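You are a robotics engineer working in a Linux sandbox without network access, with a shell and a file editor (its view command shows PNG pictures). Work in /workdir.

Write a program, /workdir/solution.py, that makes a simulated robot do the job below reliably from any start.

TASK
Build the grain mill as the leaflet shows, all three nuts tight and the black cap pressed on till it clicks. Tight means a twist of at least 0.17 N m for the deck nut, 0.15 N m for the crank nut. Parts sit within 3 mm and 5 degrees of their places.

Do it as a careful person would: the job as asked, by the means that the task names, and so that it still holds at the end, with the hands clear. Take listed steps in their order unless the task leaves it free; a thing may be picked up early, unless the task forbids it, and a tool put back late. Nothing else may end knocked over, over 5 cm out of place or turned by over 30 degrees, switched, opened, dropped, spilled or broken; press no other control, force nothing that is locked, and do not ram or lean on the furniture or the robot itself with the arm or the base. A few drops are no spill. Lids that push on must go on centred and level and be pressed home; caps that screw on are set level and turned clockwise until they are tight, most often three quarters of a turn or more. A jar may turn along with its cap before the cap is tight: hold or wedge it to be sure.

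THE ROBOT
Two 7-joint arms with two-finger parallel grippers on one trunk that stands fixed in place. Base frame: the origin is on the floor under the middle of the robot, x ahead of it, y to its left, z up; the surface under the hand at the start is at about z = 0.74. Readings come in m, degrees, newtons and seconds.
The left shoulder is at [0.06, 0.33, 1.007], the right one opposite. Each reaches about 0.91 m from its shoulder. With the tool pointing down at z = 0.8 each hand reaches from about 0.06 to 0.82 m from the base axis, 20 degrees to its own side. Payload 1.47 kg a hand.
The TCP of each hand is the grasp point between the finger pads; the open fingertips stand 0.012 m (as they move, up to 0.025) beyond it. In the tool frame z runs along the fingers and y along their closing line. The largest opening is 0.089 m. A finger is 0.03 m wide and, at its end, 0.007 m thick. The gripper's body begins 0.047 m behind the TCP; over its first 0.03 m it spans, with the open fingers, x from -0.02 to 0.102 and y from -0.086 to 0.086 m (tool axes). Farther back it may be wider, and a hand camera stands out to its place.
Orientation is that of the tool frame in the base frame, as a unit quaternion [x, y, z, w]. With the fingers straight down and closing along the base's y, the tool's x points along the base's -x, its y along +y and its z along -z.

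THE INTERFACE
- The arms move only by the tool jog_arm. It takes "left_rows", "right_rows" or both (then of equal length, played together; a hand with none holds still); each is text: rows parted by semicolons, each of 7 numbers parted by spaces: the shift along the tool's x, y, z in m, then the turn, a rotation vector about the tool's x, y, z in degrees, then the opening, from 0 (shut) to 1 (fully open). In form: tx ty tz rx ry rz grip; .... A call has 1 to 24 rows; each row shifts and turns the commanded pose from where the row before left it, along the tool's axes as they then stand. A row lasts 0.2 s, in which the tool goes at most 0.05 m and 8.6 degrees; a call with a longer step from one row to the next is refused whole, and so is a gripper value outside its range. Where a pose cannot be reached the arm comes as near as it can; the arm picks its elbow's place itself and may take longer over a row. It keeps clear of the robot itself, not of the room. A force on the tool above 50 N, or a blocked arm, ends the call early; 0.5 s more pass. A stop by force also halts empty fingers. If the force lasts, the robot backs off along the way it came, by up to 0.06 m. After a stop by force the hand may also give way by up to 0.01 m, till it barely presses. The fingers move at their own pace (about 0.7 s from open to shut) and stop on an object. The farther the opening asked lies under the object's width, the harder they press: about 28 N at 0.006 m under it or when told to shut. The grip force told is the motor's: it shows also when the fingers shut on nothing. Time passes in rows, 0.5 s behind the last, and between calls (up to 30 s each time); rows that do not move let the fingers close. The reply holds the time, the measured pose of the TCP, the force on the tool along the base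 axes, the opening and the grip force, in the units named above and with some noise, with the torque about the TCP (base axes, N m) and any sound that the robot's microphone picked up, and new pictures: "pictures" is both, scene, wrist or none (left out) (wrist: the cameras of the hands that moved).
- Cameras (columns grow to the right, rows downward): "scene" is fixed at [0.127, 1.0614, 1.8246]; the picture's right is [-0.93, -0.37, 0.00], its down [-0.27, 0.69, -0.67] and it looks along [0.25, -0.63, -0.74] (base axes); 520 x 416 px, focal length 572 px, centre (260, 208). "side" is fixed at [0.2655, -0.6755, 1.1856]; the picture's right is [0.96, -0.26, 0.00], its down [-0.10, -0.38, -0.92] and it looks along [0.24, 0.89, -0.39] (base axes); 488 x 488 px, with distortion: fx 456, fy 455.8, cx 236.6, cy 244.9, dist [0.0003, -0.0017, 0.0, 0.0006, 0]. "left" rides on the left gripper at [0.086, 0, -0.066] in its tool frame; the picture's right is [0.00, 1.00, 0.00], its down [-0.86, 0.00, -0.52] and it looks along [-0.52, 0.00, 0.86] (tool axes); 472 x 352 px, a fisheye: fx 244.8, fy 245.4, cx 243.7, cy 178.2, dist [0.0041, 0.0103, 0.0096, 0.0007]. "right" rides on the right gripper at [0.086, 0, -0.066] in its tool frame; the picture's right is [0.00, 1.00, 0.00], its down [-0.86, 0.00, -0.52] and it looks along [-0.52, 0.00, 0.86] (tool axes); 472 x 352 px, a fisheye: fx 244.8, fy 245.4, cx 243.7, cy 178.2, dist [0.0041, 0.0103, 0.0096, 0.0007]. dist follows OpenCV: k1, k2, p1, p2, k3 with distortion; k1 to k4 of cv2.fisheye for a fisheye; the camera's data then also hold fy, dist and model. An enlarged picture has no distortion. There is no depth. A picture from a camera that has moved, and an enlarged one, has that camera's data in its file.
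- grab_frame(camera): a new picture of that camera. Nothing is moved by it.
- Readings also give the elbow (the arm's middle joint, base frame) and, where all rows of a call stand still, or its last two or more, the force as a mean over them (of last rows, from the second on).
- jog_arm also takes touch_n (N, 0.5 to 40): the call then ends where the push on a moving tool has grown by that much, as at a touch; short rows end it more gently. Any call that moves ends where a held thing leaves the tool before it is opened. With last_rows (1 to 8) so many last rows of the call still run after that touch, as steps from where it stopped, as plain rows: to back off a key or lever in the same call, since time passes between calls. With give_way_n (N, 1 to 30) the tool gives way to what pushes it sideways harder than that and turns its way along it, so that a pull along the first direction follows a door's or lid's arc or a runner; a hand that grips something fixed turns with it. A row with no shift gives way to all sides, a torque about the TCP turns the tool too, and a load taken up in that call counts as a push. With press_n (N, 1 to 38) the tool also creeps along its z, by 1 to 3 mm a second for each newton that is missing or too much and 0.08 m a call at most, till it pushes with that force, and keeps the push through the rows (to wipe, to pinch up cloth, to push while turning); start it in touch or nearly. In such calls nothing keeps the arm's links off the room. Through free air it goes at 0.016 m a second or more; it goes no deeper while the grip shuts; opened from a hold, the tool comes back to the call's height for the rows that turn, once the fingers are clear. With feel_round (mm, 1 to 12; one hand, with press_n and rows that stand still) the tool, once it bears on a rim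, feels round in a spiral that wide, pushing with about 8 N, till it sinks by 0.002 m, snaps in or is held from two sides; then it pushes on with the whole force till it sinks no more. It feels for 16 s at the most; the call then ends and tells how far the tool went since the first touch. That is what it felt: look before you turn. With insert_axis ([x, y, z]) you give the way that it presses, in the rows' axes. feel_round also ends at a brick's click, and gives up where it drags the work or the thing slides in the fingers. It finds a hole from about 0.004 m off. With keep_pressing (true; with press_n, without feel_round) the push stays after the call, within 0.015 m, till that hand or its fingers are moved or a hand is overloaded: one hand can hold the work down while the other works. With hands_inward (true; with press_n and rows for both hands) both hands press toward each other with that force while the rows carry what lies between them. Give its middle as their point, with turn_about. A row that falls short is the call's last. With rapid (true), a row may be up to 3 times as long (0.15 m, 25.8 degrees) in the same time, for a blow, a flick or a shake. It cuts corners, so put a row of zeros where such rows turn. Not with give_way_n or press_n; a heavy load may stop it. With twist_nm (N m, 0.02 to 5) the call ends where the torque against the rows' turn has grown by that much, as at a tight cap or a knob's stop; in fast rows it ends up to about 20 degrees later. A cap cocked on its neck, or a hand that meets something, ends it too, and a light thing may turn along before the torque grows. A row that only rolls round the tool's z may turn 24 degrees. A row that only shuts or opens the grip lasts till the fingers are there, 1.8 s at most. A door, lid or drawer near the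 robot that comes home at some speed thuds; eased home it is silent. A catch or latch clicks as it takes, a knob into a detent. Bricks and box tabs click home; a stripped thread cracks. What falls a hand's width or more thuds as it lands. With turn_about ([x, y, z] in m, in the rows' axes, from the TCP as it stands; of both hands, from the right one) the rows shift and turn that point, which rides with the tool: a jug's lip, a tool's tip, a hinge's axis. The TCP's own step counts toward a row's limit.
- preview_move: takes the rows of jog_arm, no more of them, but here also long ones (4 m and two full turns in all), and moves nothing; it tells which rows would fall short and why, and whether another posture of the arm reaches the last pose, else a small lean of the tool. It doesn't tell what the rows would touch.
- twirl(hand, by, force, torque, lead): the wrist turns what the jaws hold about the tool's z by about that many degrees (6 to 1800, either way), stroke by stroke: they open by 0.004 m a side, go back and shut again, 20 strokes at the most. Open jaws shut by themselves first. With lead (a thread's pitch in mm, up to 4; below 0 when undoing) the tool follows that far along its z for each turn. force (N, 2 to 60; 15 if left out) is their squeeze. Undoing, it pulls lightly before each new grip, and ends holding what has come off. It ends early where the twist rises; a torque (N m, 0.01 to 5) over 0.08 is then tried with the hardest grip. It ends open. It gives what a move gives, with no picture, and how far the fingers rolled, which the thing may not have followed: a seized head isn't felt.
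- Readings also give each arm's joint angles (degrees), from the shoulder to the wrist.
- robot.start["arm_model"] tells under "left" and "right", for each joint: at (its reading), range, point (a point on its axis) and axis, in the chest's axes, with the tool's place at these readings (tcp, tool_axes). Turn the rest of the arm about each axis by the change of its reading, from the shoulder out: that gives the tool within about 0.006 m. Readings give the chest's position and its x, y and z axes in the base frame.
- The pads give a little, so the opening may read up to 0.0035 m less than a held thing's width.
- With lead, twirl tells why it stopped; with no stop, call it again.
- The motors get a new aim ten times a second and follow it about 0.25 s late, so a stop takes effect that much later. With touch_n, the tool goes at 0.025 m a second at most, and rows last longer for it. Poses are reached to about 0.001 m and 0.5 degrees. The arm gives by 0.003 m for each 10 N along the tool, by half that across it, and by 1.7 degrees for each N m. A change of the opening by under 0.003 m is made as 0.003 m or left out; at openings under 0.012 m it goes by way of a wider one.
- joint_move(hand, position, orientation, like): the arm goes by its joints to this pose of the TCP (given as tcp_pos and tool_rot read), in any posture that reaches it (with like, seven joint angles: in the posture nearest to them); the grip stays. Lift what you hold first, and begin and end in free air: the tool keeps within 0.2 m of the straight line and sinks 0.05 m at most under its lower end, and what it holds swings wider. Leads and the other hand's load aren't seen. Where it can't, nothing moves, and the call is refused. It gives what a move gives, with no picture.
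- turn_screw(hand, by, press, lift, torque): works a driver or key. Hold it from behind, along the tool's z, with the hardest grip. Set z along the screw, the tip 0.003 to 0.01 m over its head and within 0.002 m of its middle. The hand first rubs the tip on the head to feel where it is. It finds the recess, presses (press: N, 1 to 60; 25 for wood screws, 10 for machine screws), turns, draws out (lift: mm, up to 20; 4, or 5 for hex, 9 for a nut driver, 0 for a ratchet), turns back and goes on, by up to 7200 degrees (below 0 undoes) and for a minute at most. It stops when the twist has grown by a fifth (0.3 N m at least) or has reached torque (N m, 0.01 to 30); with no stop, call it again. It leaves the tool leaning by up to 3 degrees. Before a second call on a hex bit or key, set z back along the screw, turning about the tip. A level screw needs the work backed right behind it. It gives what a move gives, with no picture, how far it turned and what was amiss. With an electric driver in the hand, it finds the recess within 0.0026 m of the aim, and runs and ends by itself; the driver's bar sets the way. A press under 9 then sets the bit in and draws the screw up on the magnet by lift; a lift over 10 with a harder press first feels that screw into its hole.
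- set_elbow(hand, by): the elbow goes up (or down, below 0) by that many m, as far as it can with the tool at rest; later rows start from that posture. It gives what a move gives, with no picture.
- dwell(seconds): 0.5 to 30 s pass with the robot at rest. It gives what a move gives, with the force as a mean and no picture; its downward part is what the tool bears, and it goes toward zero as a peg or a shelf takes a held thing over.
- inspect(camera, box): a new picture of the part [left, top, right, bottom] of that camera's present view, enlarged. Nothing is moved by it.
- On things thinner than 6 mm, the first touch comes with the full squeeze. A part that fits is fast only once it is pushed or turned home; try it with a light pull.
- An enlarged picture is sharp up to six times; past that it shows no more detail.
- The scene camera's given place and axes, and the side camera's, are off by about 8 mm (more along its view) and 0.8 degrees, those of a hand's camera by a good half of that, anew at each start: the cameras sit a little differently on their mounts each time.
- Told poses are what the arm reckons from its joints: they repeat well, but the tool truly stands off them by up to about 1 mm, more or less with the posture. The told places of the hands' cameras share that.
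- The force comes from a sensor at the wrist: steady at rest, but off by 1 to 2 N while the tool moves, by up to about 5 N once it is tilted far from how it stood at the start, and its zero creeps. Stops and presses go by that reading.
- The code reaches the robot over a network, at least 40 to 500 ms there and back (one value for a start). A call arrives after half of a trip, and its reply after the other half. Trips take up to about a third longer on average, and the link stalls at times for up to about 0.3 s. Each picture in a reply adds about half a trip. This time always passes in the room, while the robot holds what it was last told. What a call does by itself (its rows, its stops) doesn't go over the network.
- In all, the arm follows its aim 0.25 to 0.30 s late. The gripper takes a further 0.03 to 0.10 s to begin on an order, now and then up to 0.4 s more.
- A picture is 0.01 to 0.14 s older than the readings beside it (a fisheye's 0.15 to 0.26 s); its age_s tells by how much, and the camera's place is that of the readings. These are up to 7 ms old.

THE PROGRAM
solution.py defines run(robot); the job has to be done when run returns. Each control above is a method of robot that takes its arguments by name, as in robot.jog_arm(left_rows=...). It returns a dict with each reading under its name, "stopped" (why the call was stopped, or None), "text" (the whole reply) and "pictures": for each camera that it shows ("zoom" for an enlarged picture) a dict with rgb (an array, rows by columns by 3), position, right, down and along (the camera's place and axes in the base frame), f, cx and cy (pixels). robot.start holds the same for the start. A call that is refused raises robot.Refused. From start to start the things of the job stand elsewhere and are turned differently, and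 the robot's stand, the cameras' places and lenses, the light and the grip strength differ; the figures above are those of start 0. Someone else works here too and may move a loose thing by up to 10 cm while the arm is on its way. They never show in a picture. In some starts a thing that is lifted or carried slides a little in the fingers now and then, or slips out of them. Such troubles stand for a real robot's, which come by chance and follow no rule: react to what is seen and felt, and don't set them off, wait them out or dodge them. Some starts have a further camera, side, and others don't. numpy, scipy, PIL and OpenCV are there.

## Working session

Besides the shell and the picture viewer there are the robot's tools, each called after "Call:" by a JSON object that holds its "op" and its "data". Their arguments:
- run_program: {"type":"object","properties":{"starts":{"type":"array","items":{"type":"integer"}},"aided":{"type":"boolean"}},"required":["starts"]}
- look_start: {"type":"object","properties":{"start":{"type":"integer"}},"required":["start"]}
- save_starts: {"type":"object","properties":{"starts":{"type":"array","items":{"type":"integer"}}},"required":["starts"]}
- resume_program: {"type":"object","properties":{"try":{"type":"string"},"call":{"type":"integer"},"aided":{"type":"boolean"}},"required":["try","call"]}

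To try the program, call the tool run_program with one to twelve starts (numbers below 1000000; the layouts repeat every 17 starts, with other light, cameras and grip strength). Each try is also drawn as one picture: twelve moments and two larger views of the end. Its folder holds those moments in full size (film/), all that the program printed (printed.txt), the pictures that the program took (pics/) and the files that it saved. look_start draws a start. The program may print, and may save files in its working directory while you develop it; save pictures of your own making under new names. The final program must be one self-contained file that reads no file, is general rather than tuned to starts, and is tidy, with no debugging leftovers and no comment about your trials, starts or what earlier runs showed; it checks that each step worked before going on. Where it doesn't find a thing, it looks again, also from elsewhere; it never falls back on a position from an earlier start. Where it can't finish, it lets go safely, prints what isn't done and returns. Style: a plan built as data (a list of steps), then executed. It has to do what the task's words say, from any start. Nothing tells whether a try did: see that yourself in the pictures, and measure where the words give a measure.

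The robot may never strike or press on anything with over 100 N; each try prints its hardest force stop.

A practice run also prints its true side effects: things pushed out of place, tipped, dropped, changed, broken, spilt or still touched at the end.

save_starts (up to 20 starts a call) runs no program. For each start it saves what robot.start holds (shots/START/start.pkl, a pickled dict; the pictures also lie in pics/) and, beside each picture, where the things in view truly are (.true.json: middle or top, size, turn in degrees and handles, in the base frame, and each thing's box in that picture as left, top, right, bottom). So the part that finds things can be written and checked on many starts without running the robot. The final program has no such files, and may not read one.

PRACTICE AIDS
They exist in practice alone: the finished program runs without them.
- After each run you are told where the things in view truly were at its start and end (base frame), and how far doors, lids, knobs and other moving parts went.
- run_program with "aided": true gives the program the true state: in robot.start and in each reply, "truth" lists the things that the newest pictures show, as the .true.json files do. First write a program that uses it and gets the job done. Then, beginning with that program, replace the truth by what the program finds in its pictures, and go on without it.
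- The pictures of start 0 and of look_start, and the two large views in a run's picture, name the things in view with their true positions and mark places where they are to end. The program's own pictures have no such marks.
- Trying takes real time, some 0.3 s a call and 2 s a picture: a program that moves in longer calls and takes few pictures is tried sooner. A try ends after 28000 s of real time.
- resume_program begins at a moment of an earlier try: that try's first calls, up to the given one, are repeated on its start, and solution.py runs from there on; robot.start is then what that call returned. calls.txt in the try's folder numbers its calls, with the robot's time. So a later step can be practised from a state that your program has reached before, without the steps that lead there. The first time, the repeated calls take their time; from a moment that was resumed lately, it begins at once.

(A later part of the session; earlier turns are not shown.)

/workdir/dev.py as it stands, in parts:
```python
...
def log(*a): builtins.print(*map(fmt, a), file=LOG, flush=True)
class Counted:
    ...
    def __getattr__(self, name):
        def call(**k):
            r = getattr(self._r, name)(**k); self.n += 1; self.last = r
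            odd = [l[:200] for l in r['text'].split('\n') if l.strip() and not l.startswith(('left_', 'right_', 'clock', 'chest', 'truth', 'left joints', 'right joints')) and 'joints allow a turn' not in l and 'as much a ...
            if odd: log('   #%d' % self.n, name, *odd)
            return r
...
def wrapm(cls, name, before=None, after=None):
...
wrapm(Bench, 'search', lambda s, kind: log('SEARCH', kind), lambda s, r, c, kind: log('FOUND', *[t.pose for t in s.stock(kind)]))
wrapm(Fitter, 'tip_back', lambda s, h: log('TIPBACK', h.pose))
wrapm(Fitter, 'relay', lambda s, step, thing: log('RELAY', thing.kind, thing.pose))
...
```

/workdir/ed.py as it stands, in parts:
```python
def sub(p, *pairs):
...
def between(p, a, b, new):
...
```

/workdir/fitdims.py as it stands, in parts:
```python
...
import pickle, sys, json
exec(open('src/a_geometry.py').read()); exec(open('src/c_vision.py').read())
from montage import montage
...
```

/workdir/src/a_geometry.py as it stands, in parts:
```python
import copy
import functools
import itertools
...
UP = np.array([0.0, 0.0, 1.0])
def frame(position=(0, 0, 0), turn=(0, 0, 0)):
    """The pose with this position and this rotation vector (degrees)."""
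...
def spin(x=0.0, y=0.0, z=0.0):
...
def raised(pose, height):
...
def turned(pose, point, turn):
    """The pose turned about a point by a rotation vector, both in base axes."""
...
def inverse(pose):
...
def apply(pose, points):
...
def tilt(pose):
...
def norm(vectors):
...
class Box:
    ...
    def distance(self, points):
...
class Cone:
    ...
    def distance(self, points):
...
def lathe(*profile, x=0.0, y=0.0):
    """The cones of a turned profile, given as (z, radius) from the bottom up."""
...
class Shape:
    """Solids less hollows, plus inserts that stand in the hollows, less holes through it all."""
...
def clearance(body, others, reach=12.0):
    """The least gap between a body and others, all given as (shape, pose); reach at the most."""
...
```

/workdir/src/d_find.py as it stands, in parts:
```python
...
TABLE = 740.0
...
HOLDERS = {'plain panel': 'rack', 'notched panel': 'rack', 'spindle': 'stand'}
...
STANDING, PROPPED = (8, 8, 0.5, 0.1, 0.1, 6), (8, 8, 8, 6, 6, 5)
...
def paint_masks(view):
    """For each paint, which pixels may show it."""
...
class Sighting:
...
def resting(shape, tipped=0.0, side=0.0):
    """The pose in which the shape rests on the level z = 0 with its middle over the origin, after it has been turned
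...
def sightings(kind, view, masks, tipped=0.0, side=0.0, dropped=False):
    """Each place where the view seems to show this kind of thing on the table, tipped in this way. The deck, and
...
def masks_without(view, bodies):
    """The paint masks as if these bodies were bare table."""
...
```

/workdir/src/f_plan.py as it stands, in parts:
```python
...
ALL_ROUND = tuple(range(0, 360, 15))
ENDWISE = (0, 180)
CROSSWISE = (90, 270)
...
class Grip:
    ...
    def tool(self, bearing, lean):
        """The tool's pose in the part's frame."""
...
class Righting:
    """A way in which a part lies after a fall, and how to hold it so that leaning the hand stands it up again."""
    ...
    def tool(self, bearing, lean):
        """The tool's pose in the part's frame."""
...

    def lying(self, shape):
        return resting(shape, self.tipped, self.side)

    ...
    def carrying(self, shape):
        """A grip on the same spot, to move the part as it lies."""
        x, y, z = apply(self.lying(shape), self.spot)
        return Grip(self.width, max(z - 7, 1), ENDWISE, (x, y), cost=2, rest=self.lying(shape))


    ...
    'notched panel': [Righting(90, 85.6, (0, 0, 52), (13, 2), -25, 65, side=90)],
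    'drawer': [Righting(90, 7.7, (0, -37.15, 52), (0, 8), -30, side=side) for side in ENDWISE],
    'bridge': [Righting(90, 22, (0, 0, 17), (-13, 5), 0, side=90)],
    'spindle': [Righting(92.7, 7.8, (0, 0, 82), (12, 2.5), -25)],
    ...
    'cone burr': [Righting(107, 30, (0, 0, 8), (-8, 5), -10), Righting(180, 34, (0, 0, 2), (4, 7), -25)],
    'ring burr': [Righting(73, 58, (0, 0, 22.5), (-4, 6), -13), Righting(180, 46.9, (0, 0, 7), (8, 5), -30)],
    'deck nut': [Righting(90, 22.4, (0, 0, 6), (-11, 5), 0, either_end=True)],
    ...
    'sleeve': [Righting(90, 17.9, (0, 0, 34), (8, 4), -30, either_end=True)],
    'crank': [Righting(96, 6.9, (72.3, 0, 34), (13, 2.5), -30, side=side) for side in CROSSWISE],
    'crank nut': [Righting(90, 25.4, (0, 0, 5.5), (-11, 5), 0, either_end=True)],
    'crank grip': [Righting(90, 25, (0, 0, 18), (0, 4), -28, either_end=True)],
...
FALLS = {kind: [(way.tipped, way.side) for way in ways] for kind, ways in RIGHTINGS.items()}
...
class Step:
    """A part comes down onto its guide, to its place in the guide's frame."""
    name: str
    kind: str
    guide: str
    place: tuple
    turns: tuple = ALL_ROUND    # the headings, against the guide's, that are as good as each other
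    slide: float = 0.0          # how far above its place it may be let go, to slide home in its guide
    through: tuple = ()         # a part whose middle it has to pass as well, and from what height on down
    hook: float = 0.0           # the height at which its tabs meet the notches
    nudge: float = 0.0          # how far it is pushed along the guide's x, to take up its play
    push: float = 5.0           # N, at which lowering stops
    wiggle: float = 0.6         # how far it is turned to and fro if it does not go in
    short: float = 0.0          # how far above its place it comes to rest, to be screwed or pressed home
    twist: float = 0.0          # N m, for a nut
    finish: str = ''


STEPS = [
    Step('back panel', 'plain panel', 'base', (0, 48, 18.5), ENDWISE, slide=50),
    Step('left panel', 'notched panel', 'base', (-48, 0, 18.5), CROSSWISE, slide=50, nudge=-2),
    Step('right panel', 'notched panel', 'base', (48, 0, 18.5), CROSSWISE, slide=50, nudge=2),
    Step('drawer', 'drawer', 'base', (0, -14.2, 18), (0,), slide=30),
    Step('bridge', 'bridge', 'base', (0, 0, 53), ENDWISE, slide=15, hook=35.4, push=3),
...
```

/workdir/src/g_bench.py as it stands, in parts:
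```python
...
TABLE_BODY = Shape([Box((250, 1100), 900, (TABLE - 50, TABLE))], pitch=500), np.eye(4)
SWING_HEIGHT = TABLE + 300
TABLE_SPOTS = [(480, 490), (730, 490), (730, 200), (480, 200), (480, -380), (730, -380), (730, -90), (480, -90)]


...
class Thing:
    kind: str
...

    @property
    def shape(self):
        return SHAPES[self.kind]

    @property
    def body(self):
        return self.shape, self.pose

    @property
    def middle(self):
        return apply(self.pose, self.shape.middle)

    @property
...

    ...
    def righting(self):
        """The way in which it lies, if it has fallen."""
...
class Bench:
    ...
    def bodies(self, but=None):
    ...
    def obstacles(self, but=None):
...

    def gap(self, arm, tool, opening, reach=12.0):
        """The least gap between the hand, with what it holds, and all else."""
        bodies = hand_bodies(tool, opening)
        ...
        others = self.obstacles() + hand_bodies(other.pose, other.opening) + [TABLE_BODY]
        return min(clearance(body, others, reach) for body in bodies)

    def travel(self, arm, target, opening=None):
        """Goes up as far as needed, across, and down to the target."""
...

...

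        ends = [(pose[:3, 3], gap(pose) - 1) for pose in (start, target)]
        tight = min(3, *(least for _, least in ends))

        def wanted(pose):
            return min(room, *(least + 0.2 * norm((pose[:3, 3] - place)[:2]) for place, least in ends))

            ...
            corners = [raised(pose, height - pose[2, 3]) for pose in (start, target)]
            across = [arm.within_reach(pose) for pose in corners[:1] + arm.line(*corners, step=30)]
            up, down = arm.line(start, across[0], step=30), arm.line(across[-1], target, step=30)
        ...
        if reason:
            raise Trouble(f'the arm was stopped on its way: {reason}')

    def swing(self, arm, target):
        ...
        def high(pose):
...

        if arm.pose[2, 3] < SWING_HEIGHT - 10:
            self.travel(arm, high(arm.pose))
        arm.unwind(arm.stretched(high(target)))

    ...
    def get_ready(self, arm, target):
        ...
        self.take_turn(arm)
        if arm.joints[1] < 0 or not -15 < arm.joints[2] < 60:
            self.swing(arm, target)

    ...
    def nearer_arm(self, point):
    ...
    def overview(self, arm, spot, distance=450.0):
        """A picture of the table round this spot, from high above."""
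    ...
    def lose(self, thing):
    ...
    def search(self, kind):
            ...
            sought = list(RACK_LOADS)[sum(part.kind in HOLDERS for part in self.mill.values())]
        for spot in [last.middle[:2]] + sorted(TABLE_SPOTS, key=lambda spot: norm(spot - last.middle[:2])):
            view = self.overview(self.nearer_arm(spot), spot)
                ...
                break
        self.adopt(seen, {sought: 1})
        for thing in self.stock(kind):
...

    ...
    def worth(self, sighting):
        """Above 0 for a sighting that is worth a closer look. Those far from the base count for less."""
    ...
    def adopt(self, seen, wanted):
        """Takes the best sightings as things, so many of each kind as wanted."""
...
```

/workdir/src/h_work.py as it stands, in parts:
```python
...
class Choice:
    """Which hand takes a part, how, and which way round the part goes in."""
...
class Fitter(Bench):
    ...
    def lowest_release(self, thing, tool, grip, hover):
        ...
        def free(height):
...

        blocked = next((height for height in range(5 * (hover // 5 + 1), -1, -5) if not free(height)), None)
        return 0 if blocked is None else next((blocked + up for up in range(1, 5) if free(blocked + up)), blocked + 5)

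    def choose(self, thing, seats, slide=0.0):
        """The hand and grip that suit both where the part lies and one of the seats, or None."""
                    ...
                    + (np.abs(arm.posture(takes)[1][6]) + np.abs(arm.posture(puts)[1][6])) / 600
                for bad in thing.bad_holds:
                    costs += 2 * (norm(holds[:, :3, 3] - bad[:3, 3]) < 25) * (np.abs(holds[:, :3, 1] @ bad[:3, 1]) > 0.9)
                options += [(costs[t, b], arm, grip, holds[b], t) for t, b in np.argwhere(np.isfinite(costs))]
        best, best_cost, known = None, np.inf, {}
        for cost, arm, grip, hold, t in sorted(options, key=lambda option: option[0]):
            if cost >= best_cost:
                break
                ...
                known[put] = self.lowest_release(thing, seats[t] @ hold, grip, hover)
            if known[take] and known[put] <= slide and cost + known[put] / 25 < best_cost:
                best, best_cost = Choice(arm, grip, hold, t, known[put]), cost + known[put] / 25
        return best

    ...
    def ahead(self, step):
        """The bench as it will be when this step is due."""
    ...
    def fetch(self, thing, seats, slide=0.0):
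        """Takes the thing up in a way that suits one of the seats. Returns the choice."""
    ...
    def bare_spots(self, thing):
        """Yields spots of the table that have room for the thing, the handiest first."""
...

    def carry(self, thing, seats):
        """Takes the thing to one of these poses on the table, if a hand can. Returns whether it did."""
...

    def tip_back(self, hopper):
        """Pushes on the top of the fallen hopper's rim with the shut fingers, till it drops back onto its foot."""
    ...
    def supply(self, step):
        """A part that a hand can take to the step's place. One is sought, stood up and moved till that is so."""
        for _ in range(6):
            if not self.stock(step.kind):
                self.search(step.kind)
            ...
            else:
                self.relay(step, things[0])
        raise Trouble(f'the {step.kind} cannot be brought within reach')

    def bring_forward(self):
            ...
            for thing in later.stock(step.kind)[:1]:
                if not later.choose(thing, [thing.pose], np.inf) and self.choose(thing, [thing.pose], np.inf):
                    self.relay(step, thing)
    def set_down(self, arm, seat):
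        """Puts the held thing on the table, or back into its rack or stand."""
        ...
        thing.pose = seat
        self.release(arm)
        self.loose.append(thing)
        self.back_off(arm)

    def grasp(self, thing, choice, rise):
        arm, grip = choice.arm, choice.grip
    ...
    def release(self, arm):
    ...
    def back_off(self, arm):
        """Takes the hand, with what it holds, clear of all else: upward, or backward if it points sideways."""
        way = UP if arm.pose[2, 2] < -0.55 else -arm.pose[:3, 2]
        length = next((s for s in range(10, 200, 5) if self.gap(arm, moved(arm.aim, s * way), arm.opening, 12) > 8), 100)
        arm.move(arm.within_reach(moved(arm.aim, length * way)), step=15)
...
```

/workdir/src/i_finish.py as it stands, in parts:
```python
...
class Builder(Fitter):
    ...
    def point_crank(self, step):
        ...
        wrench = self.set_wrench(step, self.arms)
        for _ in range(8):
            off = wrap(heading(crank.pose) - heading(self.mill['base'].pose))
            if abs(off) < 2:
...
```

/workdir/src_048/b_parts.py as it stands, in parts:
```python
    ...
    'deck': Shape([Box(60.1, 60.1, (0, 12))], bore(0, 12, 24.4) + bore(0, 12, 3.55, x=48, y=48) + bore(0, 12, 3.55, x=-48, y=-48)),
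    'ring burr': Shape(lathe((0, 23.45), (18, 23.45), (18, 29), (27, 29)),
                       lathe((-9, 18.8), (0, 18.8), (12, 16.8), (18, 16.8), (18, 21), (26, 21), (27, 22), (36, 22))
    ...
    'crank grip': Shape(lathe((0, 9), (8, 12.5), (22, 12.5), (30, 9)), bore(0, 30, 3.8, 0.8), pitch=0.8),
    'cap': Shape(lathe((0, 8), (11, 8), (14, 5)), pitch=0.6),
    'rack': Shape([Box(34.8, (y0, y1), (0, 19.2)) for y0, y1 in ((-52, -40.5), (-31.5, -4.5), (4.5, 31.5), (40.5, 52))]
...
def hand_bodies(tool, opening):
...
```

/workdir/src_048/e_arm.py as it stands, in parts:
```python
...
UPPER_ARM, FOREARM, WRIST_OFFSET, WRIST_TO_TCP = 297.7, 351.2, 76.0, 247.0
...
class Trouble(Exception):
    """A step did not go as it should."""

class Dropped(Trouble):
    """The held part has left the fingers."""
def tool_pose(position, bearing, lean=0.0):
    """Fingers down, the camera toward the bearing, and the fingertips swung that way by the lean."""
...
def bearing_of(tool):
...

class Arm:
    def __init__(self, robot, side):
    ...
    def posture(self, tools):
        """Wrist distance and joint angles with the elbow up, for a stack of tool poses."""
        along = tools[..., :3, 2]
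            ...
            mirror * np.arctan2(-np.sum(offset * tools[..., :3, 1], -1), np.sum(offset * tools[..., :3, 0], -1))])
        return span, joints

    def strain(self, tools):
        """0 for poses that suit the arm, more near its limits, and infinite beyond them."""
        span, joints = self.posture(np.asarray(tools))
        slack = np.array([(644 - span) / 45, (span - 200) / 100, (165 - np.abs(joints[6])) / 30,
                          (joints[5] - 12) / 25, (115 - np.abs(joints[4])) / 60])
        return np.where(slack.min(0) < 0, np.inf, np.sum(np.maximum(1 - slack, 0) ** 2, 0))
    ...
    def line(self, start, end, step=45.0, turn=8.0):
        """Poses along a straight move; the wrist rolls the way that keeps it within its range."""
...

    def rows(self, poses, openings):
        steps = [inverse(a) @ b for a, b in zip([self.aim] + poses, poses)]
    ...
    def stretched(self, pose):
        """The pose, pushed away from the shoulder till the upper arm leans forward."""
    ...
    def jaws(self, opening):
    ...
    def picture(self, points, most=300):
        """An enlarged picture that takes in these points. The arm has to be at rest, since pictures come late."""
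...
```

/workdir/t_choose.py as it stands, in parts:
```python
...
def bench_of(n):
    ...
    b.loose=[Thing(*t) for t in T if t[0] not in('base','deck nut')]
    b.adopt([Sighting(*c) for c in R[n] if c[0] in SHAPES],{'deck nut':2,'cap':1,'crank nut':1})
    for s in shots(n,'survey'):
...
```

View /workdir/v/m.png

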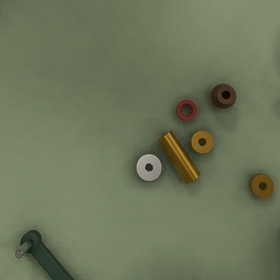

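```bash
cd /workdir
python - <<'EOF'
from ed import sub, between
sub('src/b_parts.py', "'cap': Shape(lathe((0, 8), (11, 8), (14, 5)), pitch=0.6),", "'cap': Shape(lathe((0, 8), (11, 8), (14, 5)), lathe((-9, 3.6), (11, 3.6)) + lathe((0, 4.6), (1, 3.6)), pitch=0.6),",
    "lathe((0, 23.45), (18, 23.45), (18, 29), (27, 29))", "lathe((0, 22.6), (1.3, 23.9), (18, 23.9), (18, 29), (27, 29))")
sub('src/f_plan.py', "Righting(180, 46.9, (0, 0, 7)", "Righting(180, 47.8, (0, 0, 7)",
    "(0, 8), -30, side=side) for side in ENDWISE],", "(0, 8), -30, side=side) for side in ENDWISE]\n              + [Righting(156.6, 72, (0, 5, 10), (8, 5), -30, side=270)],",
    "(13, 2.5), -30, side=side) for side in CROSSWISE],", "(13, 2.5), -30, side=side) for side in CROSSWISE]\n             + [Righting(153.5, 11.7, (32, 0, 5), (8, 4), -30, side=180)],",
    "max(z - 7, 1), ENDWISE, (x, y)", "max(z - 7, 1), ALL_ROUND if self.tipped == 180 else ENDWISE, (x, y)",
    '''    def lying(self, shape):''', '''    @property
    def drop(self):
        """How far above the table it may be let go."""
        return 12 if self.tipped > 135 else 0

    def lying(self, shape):''')
# arm
sub('src/e_arm.py', '''class Dropped(Trouble):''', '''class OutOfReach(Trouble):
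    """The arm fell short of a pose."""


class Dropped(Trouble):''',
'''class Arm:''', '''def plumb(tool):
    return tool_pose(tool[:3, 3], bearing_of(tool))


class Arm:''',
'"""Wrist distance and joint angles with the elbow up, for a stack of tool poses."""', '"""Wrist distance, joint angles and three points of the forearm with the elbow up, for a stack of tool poses."""',
"        return span, joints\n", "        return span, joints, np.array([self.shoulder + wrist - back * forearm for back in (0, 100, 200)])\n",
'''        span, joints = self.posture(np.asarray(tools))
''', '''        tools = np.asarray(tools)
        span, joints, _ = self.posture(tools)
        from_trunk = norm(tools[..., :2, 3] - WRIST_TO_TCP * tools[..., :2, 2] - self.shoulder[:2] * (1, -0.45))
''', "(115 - np.abs(joints[4])) / 60])", "(115 - np.abs(joints[4])) / 60, (from_trunk - 230) / 80])",
'''    def rows(self''', '''    def sweep(self, start, end):
        """Like line; but the hand hangs plumb in between where a far lean would stretch the wrist straight."""
        ways = [start, end]
        if min(tilt(start), tilt(end)) < 135 and self.posture(np.array(self.line(start, end)))[1][5].min() < 20:
            ways[1:1] = plumb(start), plumb(end)
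        return [pose for one, other in zip(ways, ways[1:]) for pose in self.line(one, other, step=30)]

    def rows(self''')
# bench
sub('src/g_bench.py', "SWING_HEIGHT = TABLE + 300\n", "SWING_HEIGHT = TABLE + 300\nFOREARM_RADIUS = 70.0\n",
'''    @property
    def grips(self):''', '''    @property
    def alike(self):
        """The poses that are the same to look at, but offer other grips."""
        if tilt(self.pose) > 170:
            return [self.pose @ spin(z=turn) for turn in range(0, 360, 90 if self.kind == 'cone burr' else 45)]
        if self.fallen and self.righting.either_end:
            return [self.pose, turned(self.pose, self.middle, 180 * self.pose[:3, :3] @ self.righting.lying(self.shape)[2, :3])]
        return [self.pose]

    @property
    def grips(self):''',
'''    def gap(self, arm, tool, opening, reach=12.0):
        """The least gap between the hand, with what it holds, and all else."""''', '''    def forearm_gap(self, arm, tools):
        points = arm.posture(tools)[2]
        return np.min([shape.distance(apply(inverse(pose), points), FOREARM_RADIUS + 30)
                       for shape, pose in self.obstacles() + [TABLE_BODY]], (0, 1)) - FOREARM_RADIUS

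    def gap(self, arm, tool, opening, reach=12.0):
        """The least gap between the forearm and hand, with what it holds, and all else."""''',
"        return min(clearance(body, others, reach) for body in bodies)", "        return min(self.forearm_gap(arm, tool), *(clearance(body, others, reach) for body in bodies))",
"        tight = min(3, *(least for _, least in ends))\n", "        tight = min(3, *(least for _, least in ends))\n        if ends[1][1] < -4:\n            raise Trouble('no room for the hand')\n",
"corners[:1] + arm.line(*corners, step=30)]", "corners[:1] + arm.sweep(*corners)]",
"            raise Trouble(f'the arm was stopped on its way: {reason}')", "            raise (OutOfReach if 'out of reach' in reason else Trouble)(f'the arm was stopped on its way: {reason}')",
'''        if arm.pose[2, 3] < SWING_HEIGHT - 10:
            self.travel(arm, high(arm.pose))
''', '''        for way_up in (arm.pose, plumb(arm.pose), arm.stretched(plumb(arm.pose))):
            if arm.pose[2, 3] < SWING_HEIGHT - 10:
                with contextlib.suppress(OutOfReach):
                    self.travel(arm, high(way_up))
        if arm.pose[2, 3] < SWING_HEIGHT - 100:
            raise Trouble('the hand cannot rise')
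''',
"if arm.joints[1] < 0 or not -15 < arm.joints[2] < 60:", "if arm.joints[1] < 0 or arm.joints[5] < 0 or not -15 < arm.joints[2] < 60:")
sub('src/a_geometry.py', "import copy\n", "import contextlib\nimport copy\n")
between('src/g_bench.py', "        for spot in [last.middle[:2]] + sorted", "        self.adopt(seen, {sought: 1})", '''
        def credible(view):
            return [sighting for masks in (paint_masks(view), masks_without(view, self.bodies()))
                    for fall in [(0, 0)] + FALLS.get(sought, [])
                    for sighting in sightings(sought, view, masks, *fall, dropped=last.origin is not None) if self.credible(sighting)]

        for spot in [last.middle[:2]] + sorted(TABLE_SPOTS, key=lambda spot: norm(spot - last.middle[:2])):
            arm = self.nearer_arm(spot)
            here = credible(self.overview(arm, spot))
            if here:                        # an enlarged picture tells better how it lies
                best = Thing(sought, max(here, key=self.worth).pose)
                seen += credible(arm.picture(best.middle + (best.shape.radius + 25) * np.vstack([np.eye(3), -np.eye(3)]))) or here
            if any(self.worth(sighting) > 0.2 for sighting in seen):
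                break
''')
# work
sub('src/h_work.py', '''    slide: float


class NotSeen''', '''    slide: float
    cost: float


class NotSeen''',
'''        blocked = next((height for height in range(5 * (hover // 5 + 1), -1, -5) if not free(height)), None)
        return 0 if blocked is None else next((blocked + up for up in range(1, 5) if free(blocked + up)), blocked + 5)
''', '''        blocked = next((height for height in range(5 * (hover // 5 + 3), -1, -5) if not free(height)), None)
        return 0 if blocked is None else next((blocked + up for up in range(1, 6) if free(blocked + up)), np.inf)
''',
'''                for bad in thing.bad_holds:''', '''                costs[np.minimum(self.forearm_gap(arm, takes), self.forearm_gap(arm, puts)) < 0] = np.inf
                for bad in thing.bad_holds:''',
'''        best, best_cost, known = None, np.inf, {}
''', '''        best, known = None, {}
''', "            if cost >= best_cost:", "            if best and cost >= best.cost:",
'''            if known[take] and known[put] <= slide and cost + known[put] / 25 < best_cost:
                best, best_cost = Choice(arm, grip, hold, t, known[put]), cost + known[put] / 25
''', '''            if known[take] and known[put] <= slide and not (best and best.cost <= cost + known[put] / 25):
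                best = Choice(arm, grip, hold, t, known[put], cost + known[put] / 25)
''',
'''        way = UP if arm.pose[2, 2] < -0.55 else -arm.pose[:3, 2]
''', '''        beside_mill = clearance(hand_bodies(arm.pose, arm.opening)[0], [part.body for part in self.mill.values()]) < 10
        way = -arm.pose[:3, 2] if beside_mill and tilt(arm.pose) < 124 else UP
''',
'''        self.release(arm)
        self.loose.append(thing)
        self.back_off(arm)''', '''        self.release(arm)
        if 20 < tilt(seat) and tilt(arm.pose) < 135:     # room for it to topple
            arm.jaws(arm.opening + 14)
        self.loose.append(thing)
        self.back_off(arm)''',
'''                if not later.choose(thing, [thing.pose], np.inf) and self.choose(thing, [thing.pose], np.inf):''',
'''                if not later.can_move(thing) and self.can_move(thing):''')
between('src/h_work.py', '    def carry(', '    def tip_back(', '''    def can_move(self, thing):
        return bool(self.choose(thing, [thing.pose], 150))

    def carry(self, thing, seats):
        """Takes the thing to one of these poses on the table, if a hand can. Returns whether it did."""
        seats = [seat for seat in seats if clearance((thing.shape, seat), self.obstacles(but=thing)) > 8]
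        drop = thing.righting.drop if thing.fallen else 0

        def cost(pose):
            thing.pose = pose
            choice = seats and self.choose(thing, seats, drop)
            return choice.cost if choice else np.inf

        if cost(min(thing.alike, key=cost)) == np.inf:
            return False
        choice = self.fetch(thing, seats, drop)
        self.set_down(choice.arm, raised(seats[choice.seat], choice.slide))
        thing.pose, thing.spread = seats[choice.seat], STANDING
        return True

    def relay(self, step, thing):
        """Puts the thing on a bare spot from which a hand can take it to its place when its step is due. One that has
        fallen is stood up, or else laid down so that it can be; the spindle goes to its place as it lies."""
        later, way = self.ahead(step), thing.fallen and thing.righting
        let_go, upright = (way.let_go(thing.shape), resting(thing.shape, 0, way.side)) if way else (frame(), frame())
        for spot in itertools.islice(self.bare_spots(thing), 30):
            places = [frame((*spot, TABLE), (0, 0, turn)) for turn in range(0, 360, 45)]
            goals, slide = later.seats(step), step.slide
            if thing.kind != 'spindle':
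                goals = [place @ let_go for place in places if later.choose(Thing(thing.kind, place @ upright), goals, slide)]
                if self.carry(thing, goals):
                    thing.pose = thing.pose @ inverse(let_go) @ upright
                    if tilt(let_go) > 45:
                        self.lose(thing)
                    return
                slide = way and way.drop
            if way and goals:
                poses = [place @ way.lying(thing.shape) for place in places]
                if self.carry(thing, [pose for pose in poses if later.choose(Thing(thing.kind, pose), goals, slide)]):
                    return
        raise Trouble(f'no hand can take the {thing.kind} to its place')

    def make_room(self, thing):
        """Moves the nearest part that may keep the fingers from the thing."""
        due = {step.kind: step for step in reversed(STEPS) if step.name not in self.mill and step.kind not in HOLDERS}
        gaps = {other: clearance(thing.body, [other.body], 40) for other in self.loose if other is not thing and other.kind in due}
        for other in sorted(gaps, key=gaps.get):
            if gaps[other] < 40 and self.can_move(other):
                return self.relay(due[other.kind], other)
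        self.lose(thing)
        raise Trouble(f'no hand can get at the {thing.kind}')

''')
sub('src/h_work.py', '''            else:
                self.relay(step, things[0])
''', '''            elif self.can_move(things[0]):
                self.relay(step, things[0])
            else:
                self.make_room(things[0])
''', "        for _ in range(6):\n            if not self.stock", "        for _ in range(8):\n            if not self.stock")
sub('t_choose.py', "Sighting(*c)", "Sighting(c[0],c[1],STANDING,c[2])")
sub('dev.py', "wrapm(Fitter, 'tip_back'", "wrapm(Fitter, 'make_room', lambda s, t: log('MAKEROOM', t.kind))\nwrapm(Fitter, 'tip_back'",
    "and 'as much as was asked' not in l", "and 'so far' not in l and 'as much as was asked' not in l")
EOF
python t_fall.py | grep -e ^drawer -e ^crank\ \  -e ^ring; nproc; (python t_choose.py 0 1 2 3 4 5 & python t_choose.py 6 7 8 9 10 11 & python t_choose.py 12 13 14 15 16; wait)
```

```text
drawer         90 take lean 30 table 21.4 21.6 self 4.3 0.1 -0.9 | put lean 60 tipped 0 table 30.0 30.0 | carry 6.1/-0.9 -2.8/-2.8 6.1/-0.9 2.6/-0.9
drawer         90 take lean 30 table 21.4 21.6 self 4.0 0.1 -0.9 | put lean 60 tipped 0 table 30.0 30.0 | carry 6.1/-0.9 -2.8/-2.8 6.1/-0.9 2.6/-0.9
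drawer         156.6 take lean 30 table 30.0 30.0 self 5.5 0.0 -1.0 | put lean 60 tipped 67 table 28.1 29.0 | carry 6.0/-1.0 6.0/-1.0 6.0/-1.0 6.0/-1.0
ring burr      73 take lean 13 table 21.4 18.7 self 6.0 0.0 -1.0 | put lean 60 tipped 0 table 9.1 9.7 | carry 5.1/-1.0 6.0/-1.0 6.0/-1.0 5.8/-1.0
ring burr      180 take lean 30 table 13.5 11.7 self 3.4 0.1 -0.9 | put lean 60 tipped 90 table 5.7 6.2 | carry 5.3/-0.8 3.7/-0.9 5.3/-0.8 3.7/-0.9
crank          96 take lean 30 table 4.9 5.2 self 1.5 -0.6 -1.0 | put lean 60 tipped 6 table 8.6 8.5 | carry 3.6/-0.9 3.1/-0.9 3.6/-0.9 -0.2/-2.1
crank          96 take lean 30 table 4.9 5.2 self 1.5 -0.6 -1.0 | put lean 60 tipped 6 table 8.6 8.5 | carry 3.6/-0.9 3.1/-0.9 3.6/-0.9 -0.2/-2.1
crank          153.5 take lean 30 table 18.1 18.1 self 6.1 0.1 -0.9 | put lean 60 tipped 64 table 18.1 18.1 | carry 6.1/-0.9 6.1/-0.9 6.1/-0.9 6.1/-0.9
2
6 L0 L0 L0 L0 L0 R0 L40 L0/12 L40/11 L0/6 L10 L0 R10 L0/13 R0 R10 R0 L0 11s
12 L10 L0 L0 L0 L0 R0 R40 R0/12 L40/11 R0/6 R0 L10 R10 R10/13 L0 L0 R0 R0 11s
0 L0 L0 L10 L0 L0 L0 R40 L0/12 L40/11 L0/6 L0 L30 R20 R20/13 L10 L0 L0 L0 14s
13 L20 L0 L20*/38 L0 L40/8 L10 R40 L0/12 L40/11 R30 L0 L10 R30 L0/13 L0 L0 L0 L0 12s
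7 L0 L0 L20 L0 L0 R10 R40 R0/12 L40/11 R0/6 L0 L0 R0 L0/13 R0 R0 R10 R0 13s
1 L0 L0 L20 L10 L0 R10 L40 R0/12 L40/11 R0/6 L0 L0 R10 L0/13 R10* R0 R10 R10 16s
8 L0 L0 L0 L0 L0 R10 R40 R0/12 L40/11 R0/6 L0 L10 R0 R10/13 R0 L0 R0 R0 12s
14 L30 L10 L30*/37 L0 L0 L20 L40 L0/12 L40/11 L0/6 L0 FAIL:back deck nut@739,124 R20 L0/13 L0 L0 L0 L0 16s
2 L20 L0 L30 R0 L0 R0 R40 R0/12 L40/11 R0/6 R0 R0 R0 R0/13 R0 R0 R0 L0 12s
9 L20 L0 L20*/38 L0 L0 R10 R40 R0/12 L40/11 R0/6 L0 R10 R10 L0/13 R0 R10 R0 R20 13s
15 L10 L0 L10 L0 L0 L30 L40 L0/12 L40/11 L0/6 L0 L10 R20 R20/13 L0 R20 L10 R10 14s
3 L10 L0 L20*/38 L0 L0 L10 L40 FAIL:cone burr@480,-255 L40/11 L0/6 L10 L10 R30 L0/13 L0 L0 L0 L0 14s
10 L20*/38 L10 L20*/38 L20 R0 R20 R40 FAIL:cone burr@592,159 L40/11 R10/3 L0 L20 R10 FAIL:sleeve@786,-10 R20 R10 R20 R20 11s
16 L10 L0 L10 L0 L0 R0 R40 R0/12 L40/11 R20 R0 R0 R0 R0/13 R0 L0 R0 R0 13s
4 L0 L0 L10 L0 L0 R0 R40 L0/12 L40/11 R10/4 R0 L0 R10 L0/13 R0 R0 R0 R20 12s
11 L0 L0 L10*/39 L0 L0 L0 L40 L0/12 L40/11 L0/6 L0 L0 L0 L0/13 R20 R30 R10 L0 11s
5 L0 L0 L0 L0 L0 R10 L40 L0/12 L40/11 R0/6 L0 L0 R10 R0/13 R0 R0 R0 L0 9s
```

```bash
cd /workdir && ls && wc -l src/*.py
```

```text
a.txt
b.txt
build.py
cols.pkl
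data.py
dev.py
ed.py
err1.json
errs.pkl
exp1.py
exp2.py
fa.pkl
fb.pkl
fitdims.py
lg.sh
log.txt
montage.py
mosaic.py
ov.py
pick.py
pics
runs
shots
showshots.py
solution.py
src
src_041
src_042
src_048
start0
stats.py
t1.py
t_22.py
t_26.py
t_adopt.py
t_cal.py
t_choose.py
t_col.py
t_dbg.py
t_deck.py
t_fall.py
t_find.py
t_find2.py
t_hop.py
t_pan.py
t_reach.py
t_reg.py
t_s8.py
t_sight.py
t_slide.py
t_state.py
t_wall.py
t_x.py
v
x1.py
x2.py
x3.py
x_drop.py
   247 src/a_geometry.py
   108 src/b_parts.py
   247 src/c_vision.py
   190 src/d_find.py
   239 src/e_arm.py
   157 src/f_plan.py
   282 src/g_bench.py
   568 src/h_work.py
   221 src/i_finish.py
    48 src/j_run.py
  2307 total
```

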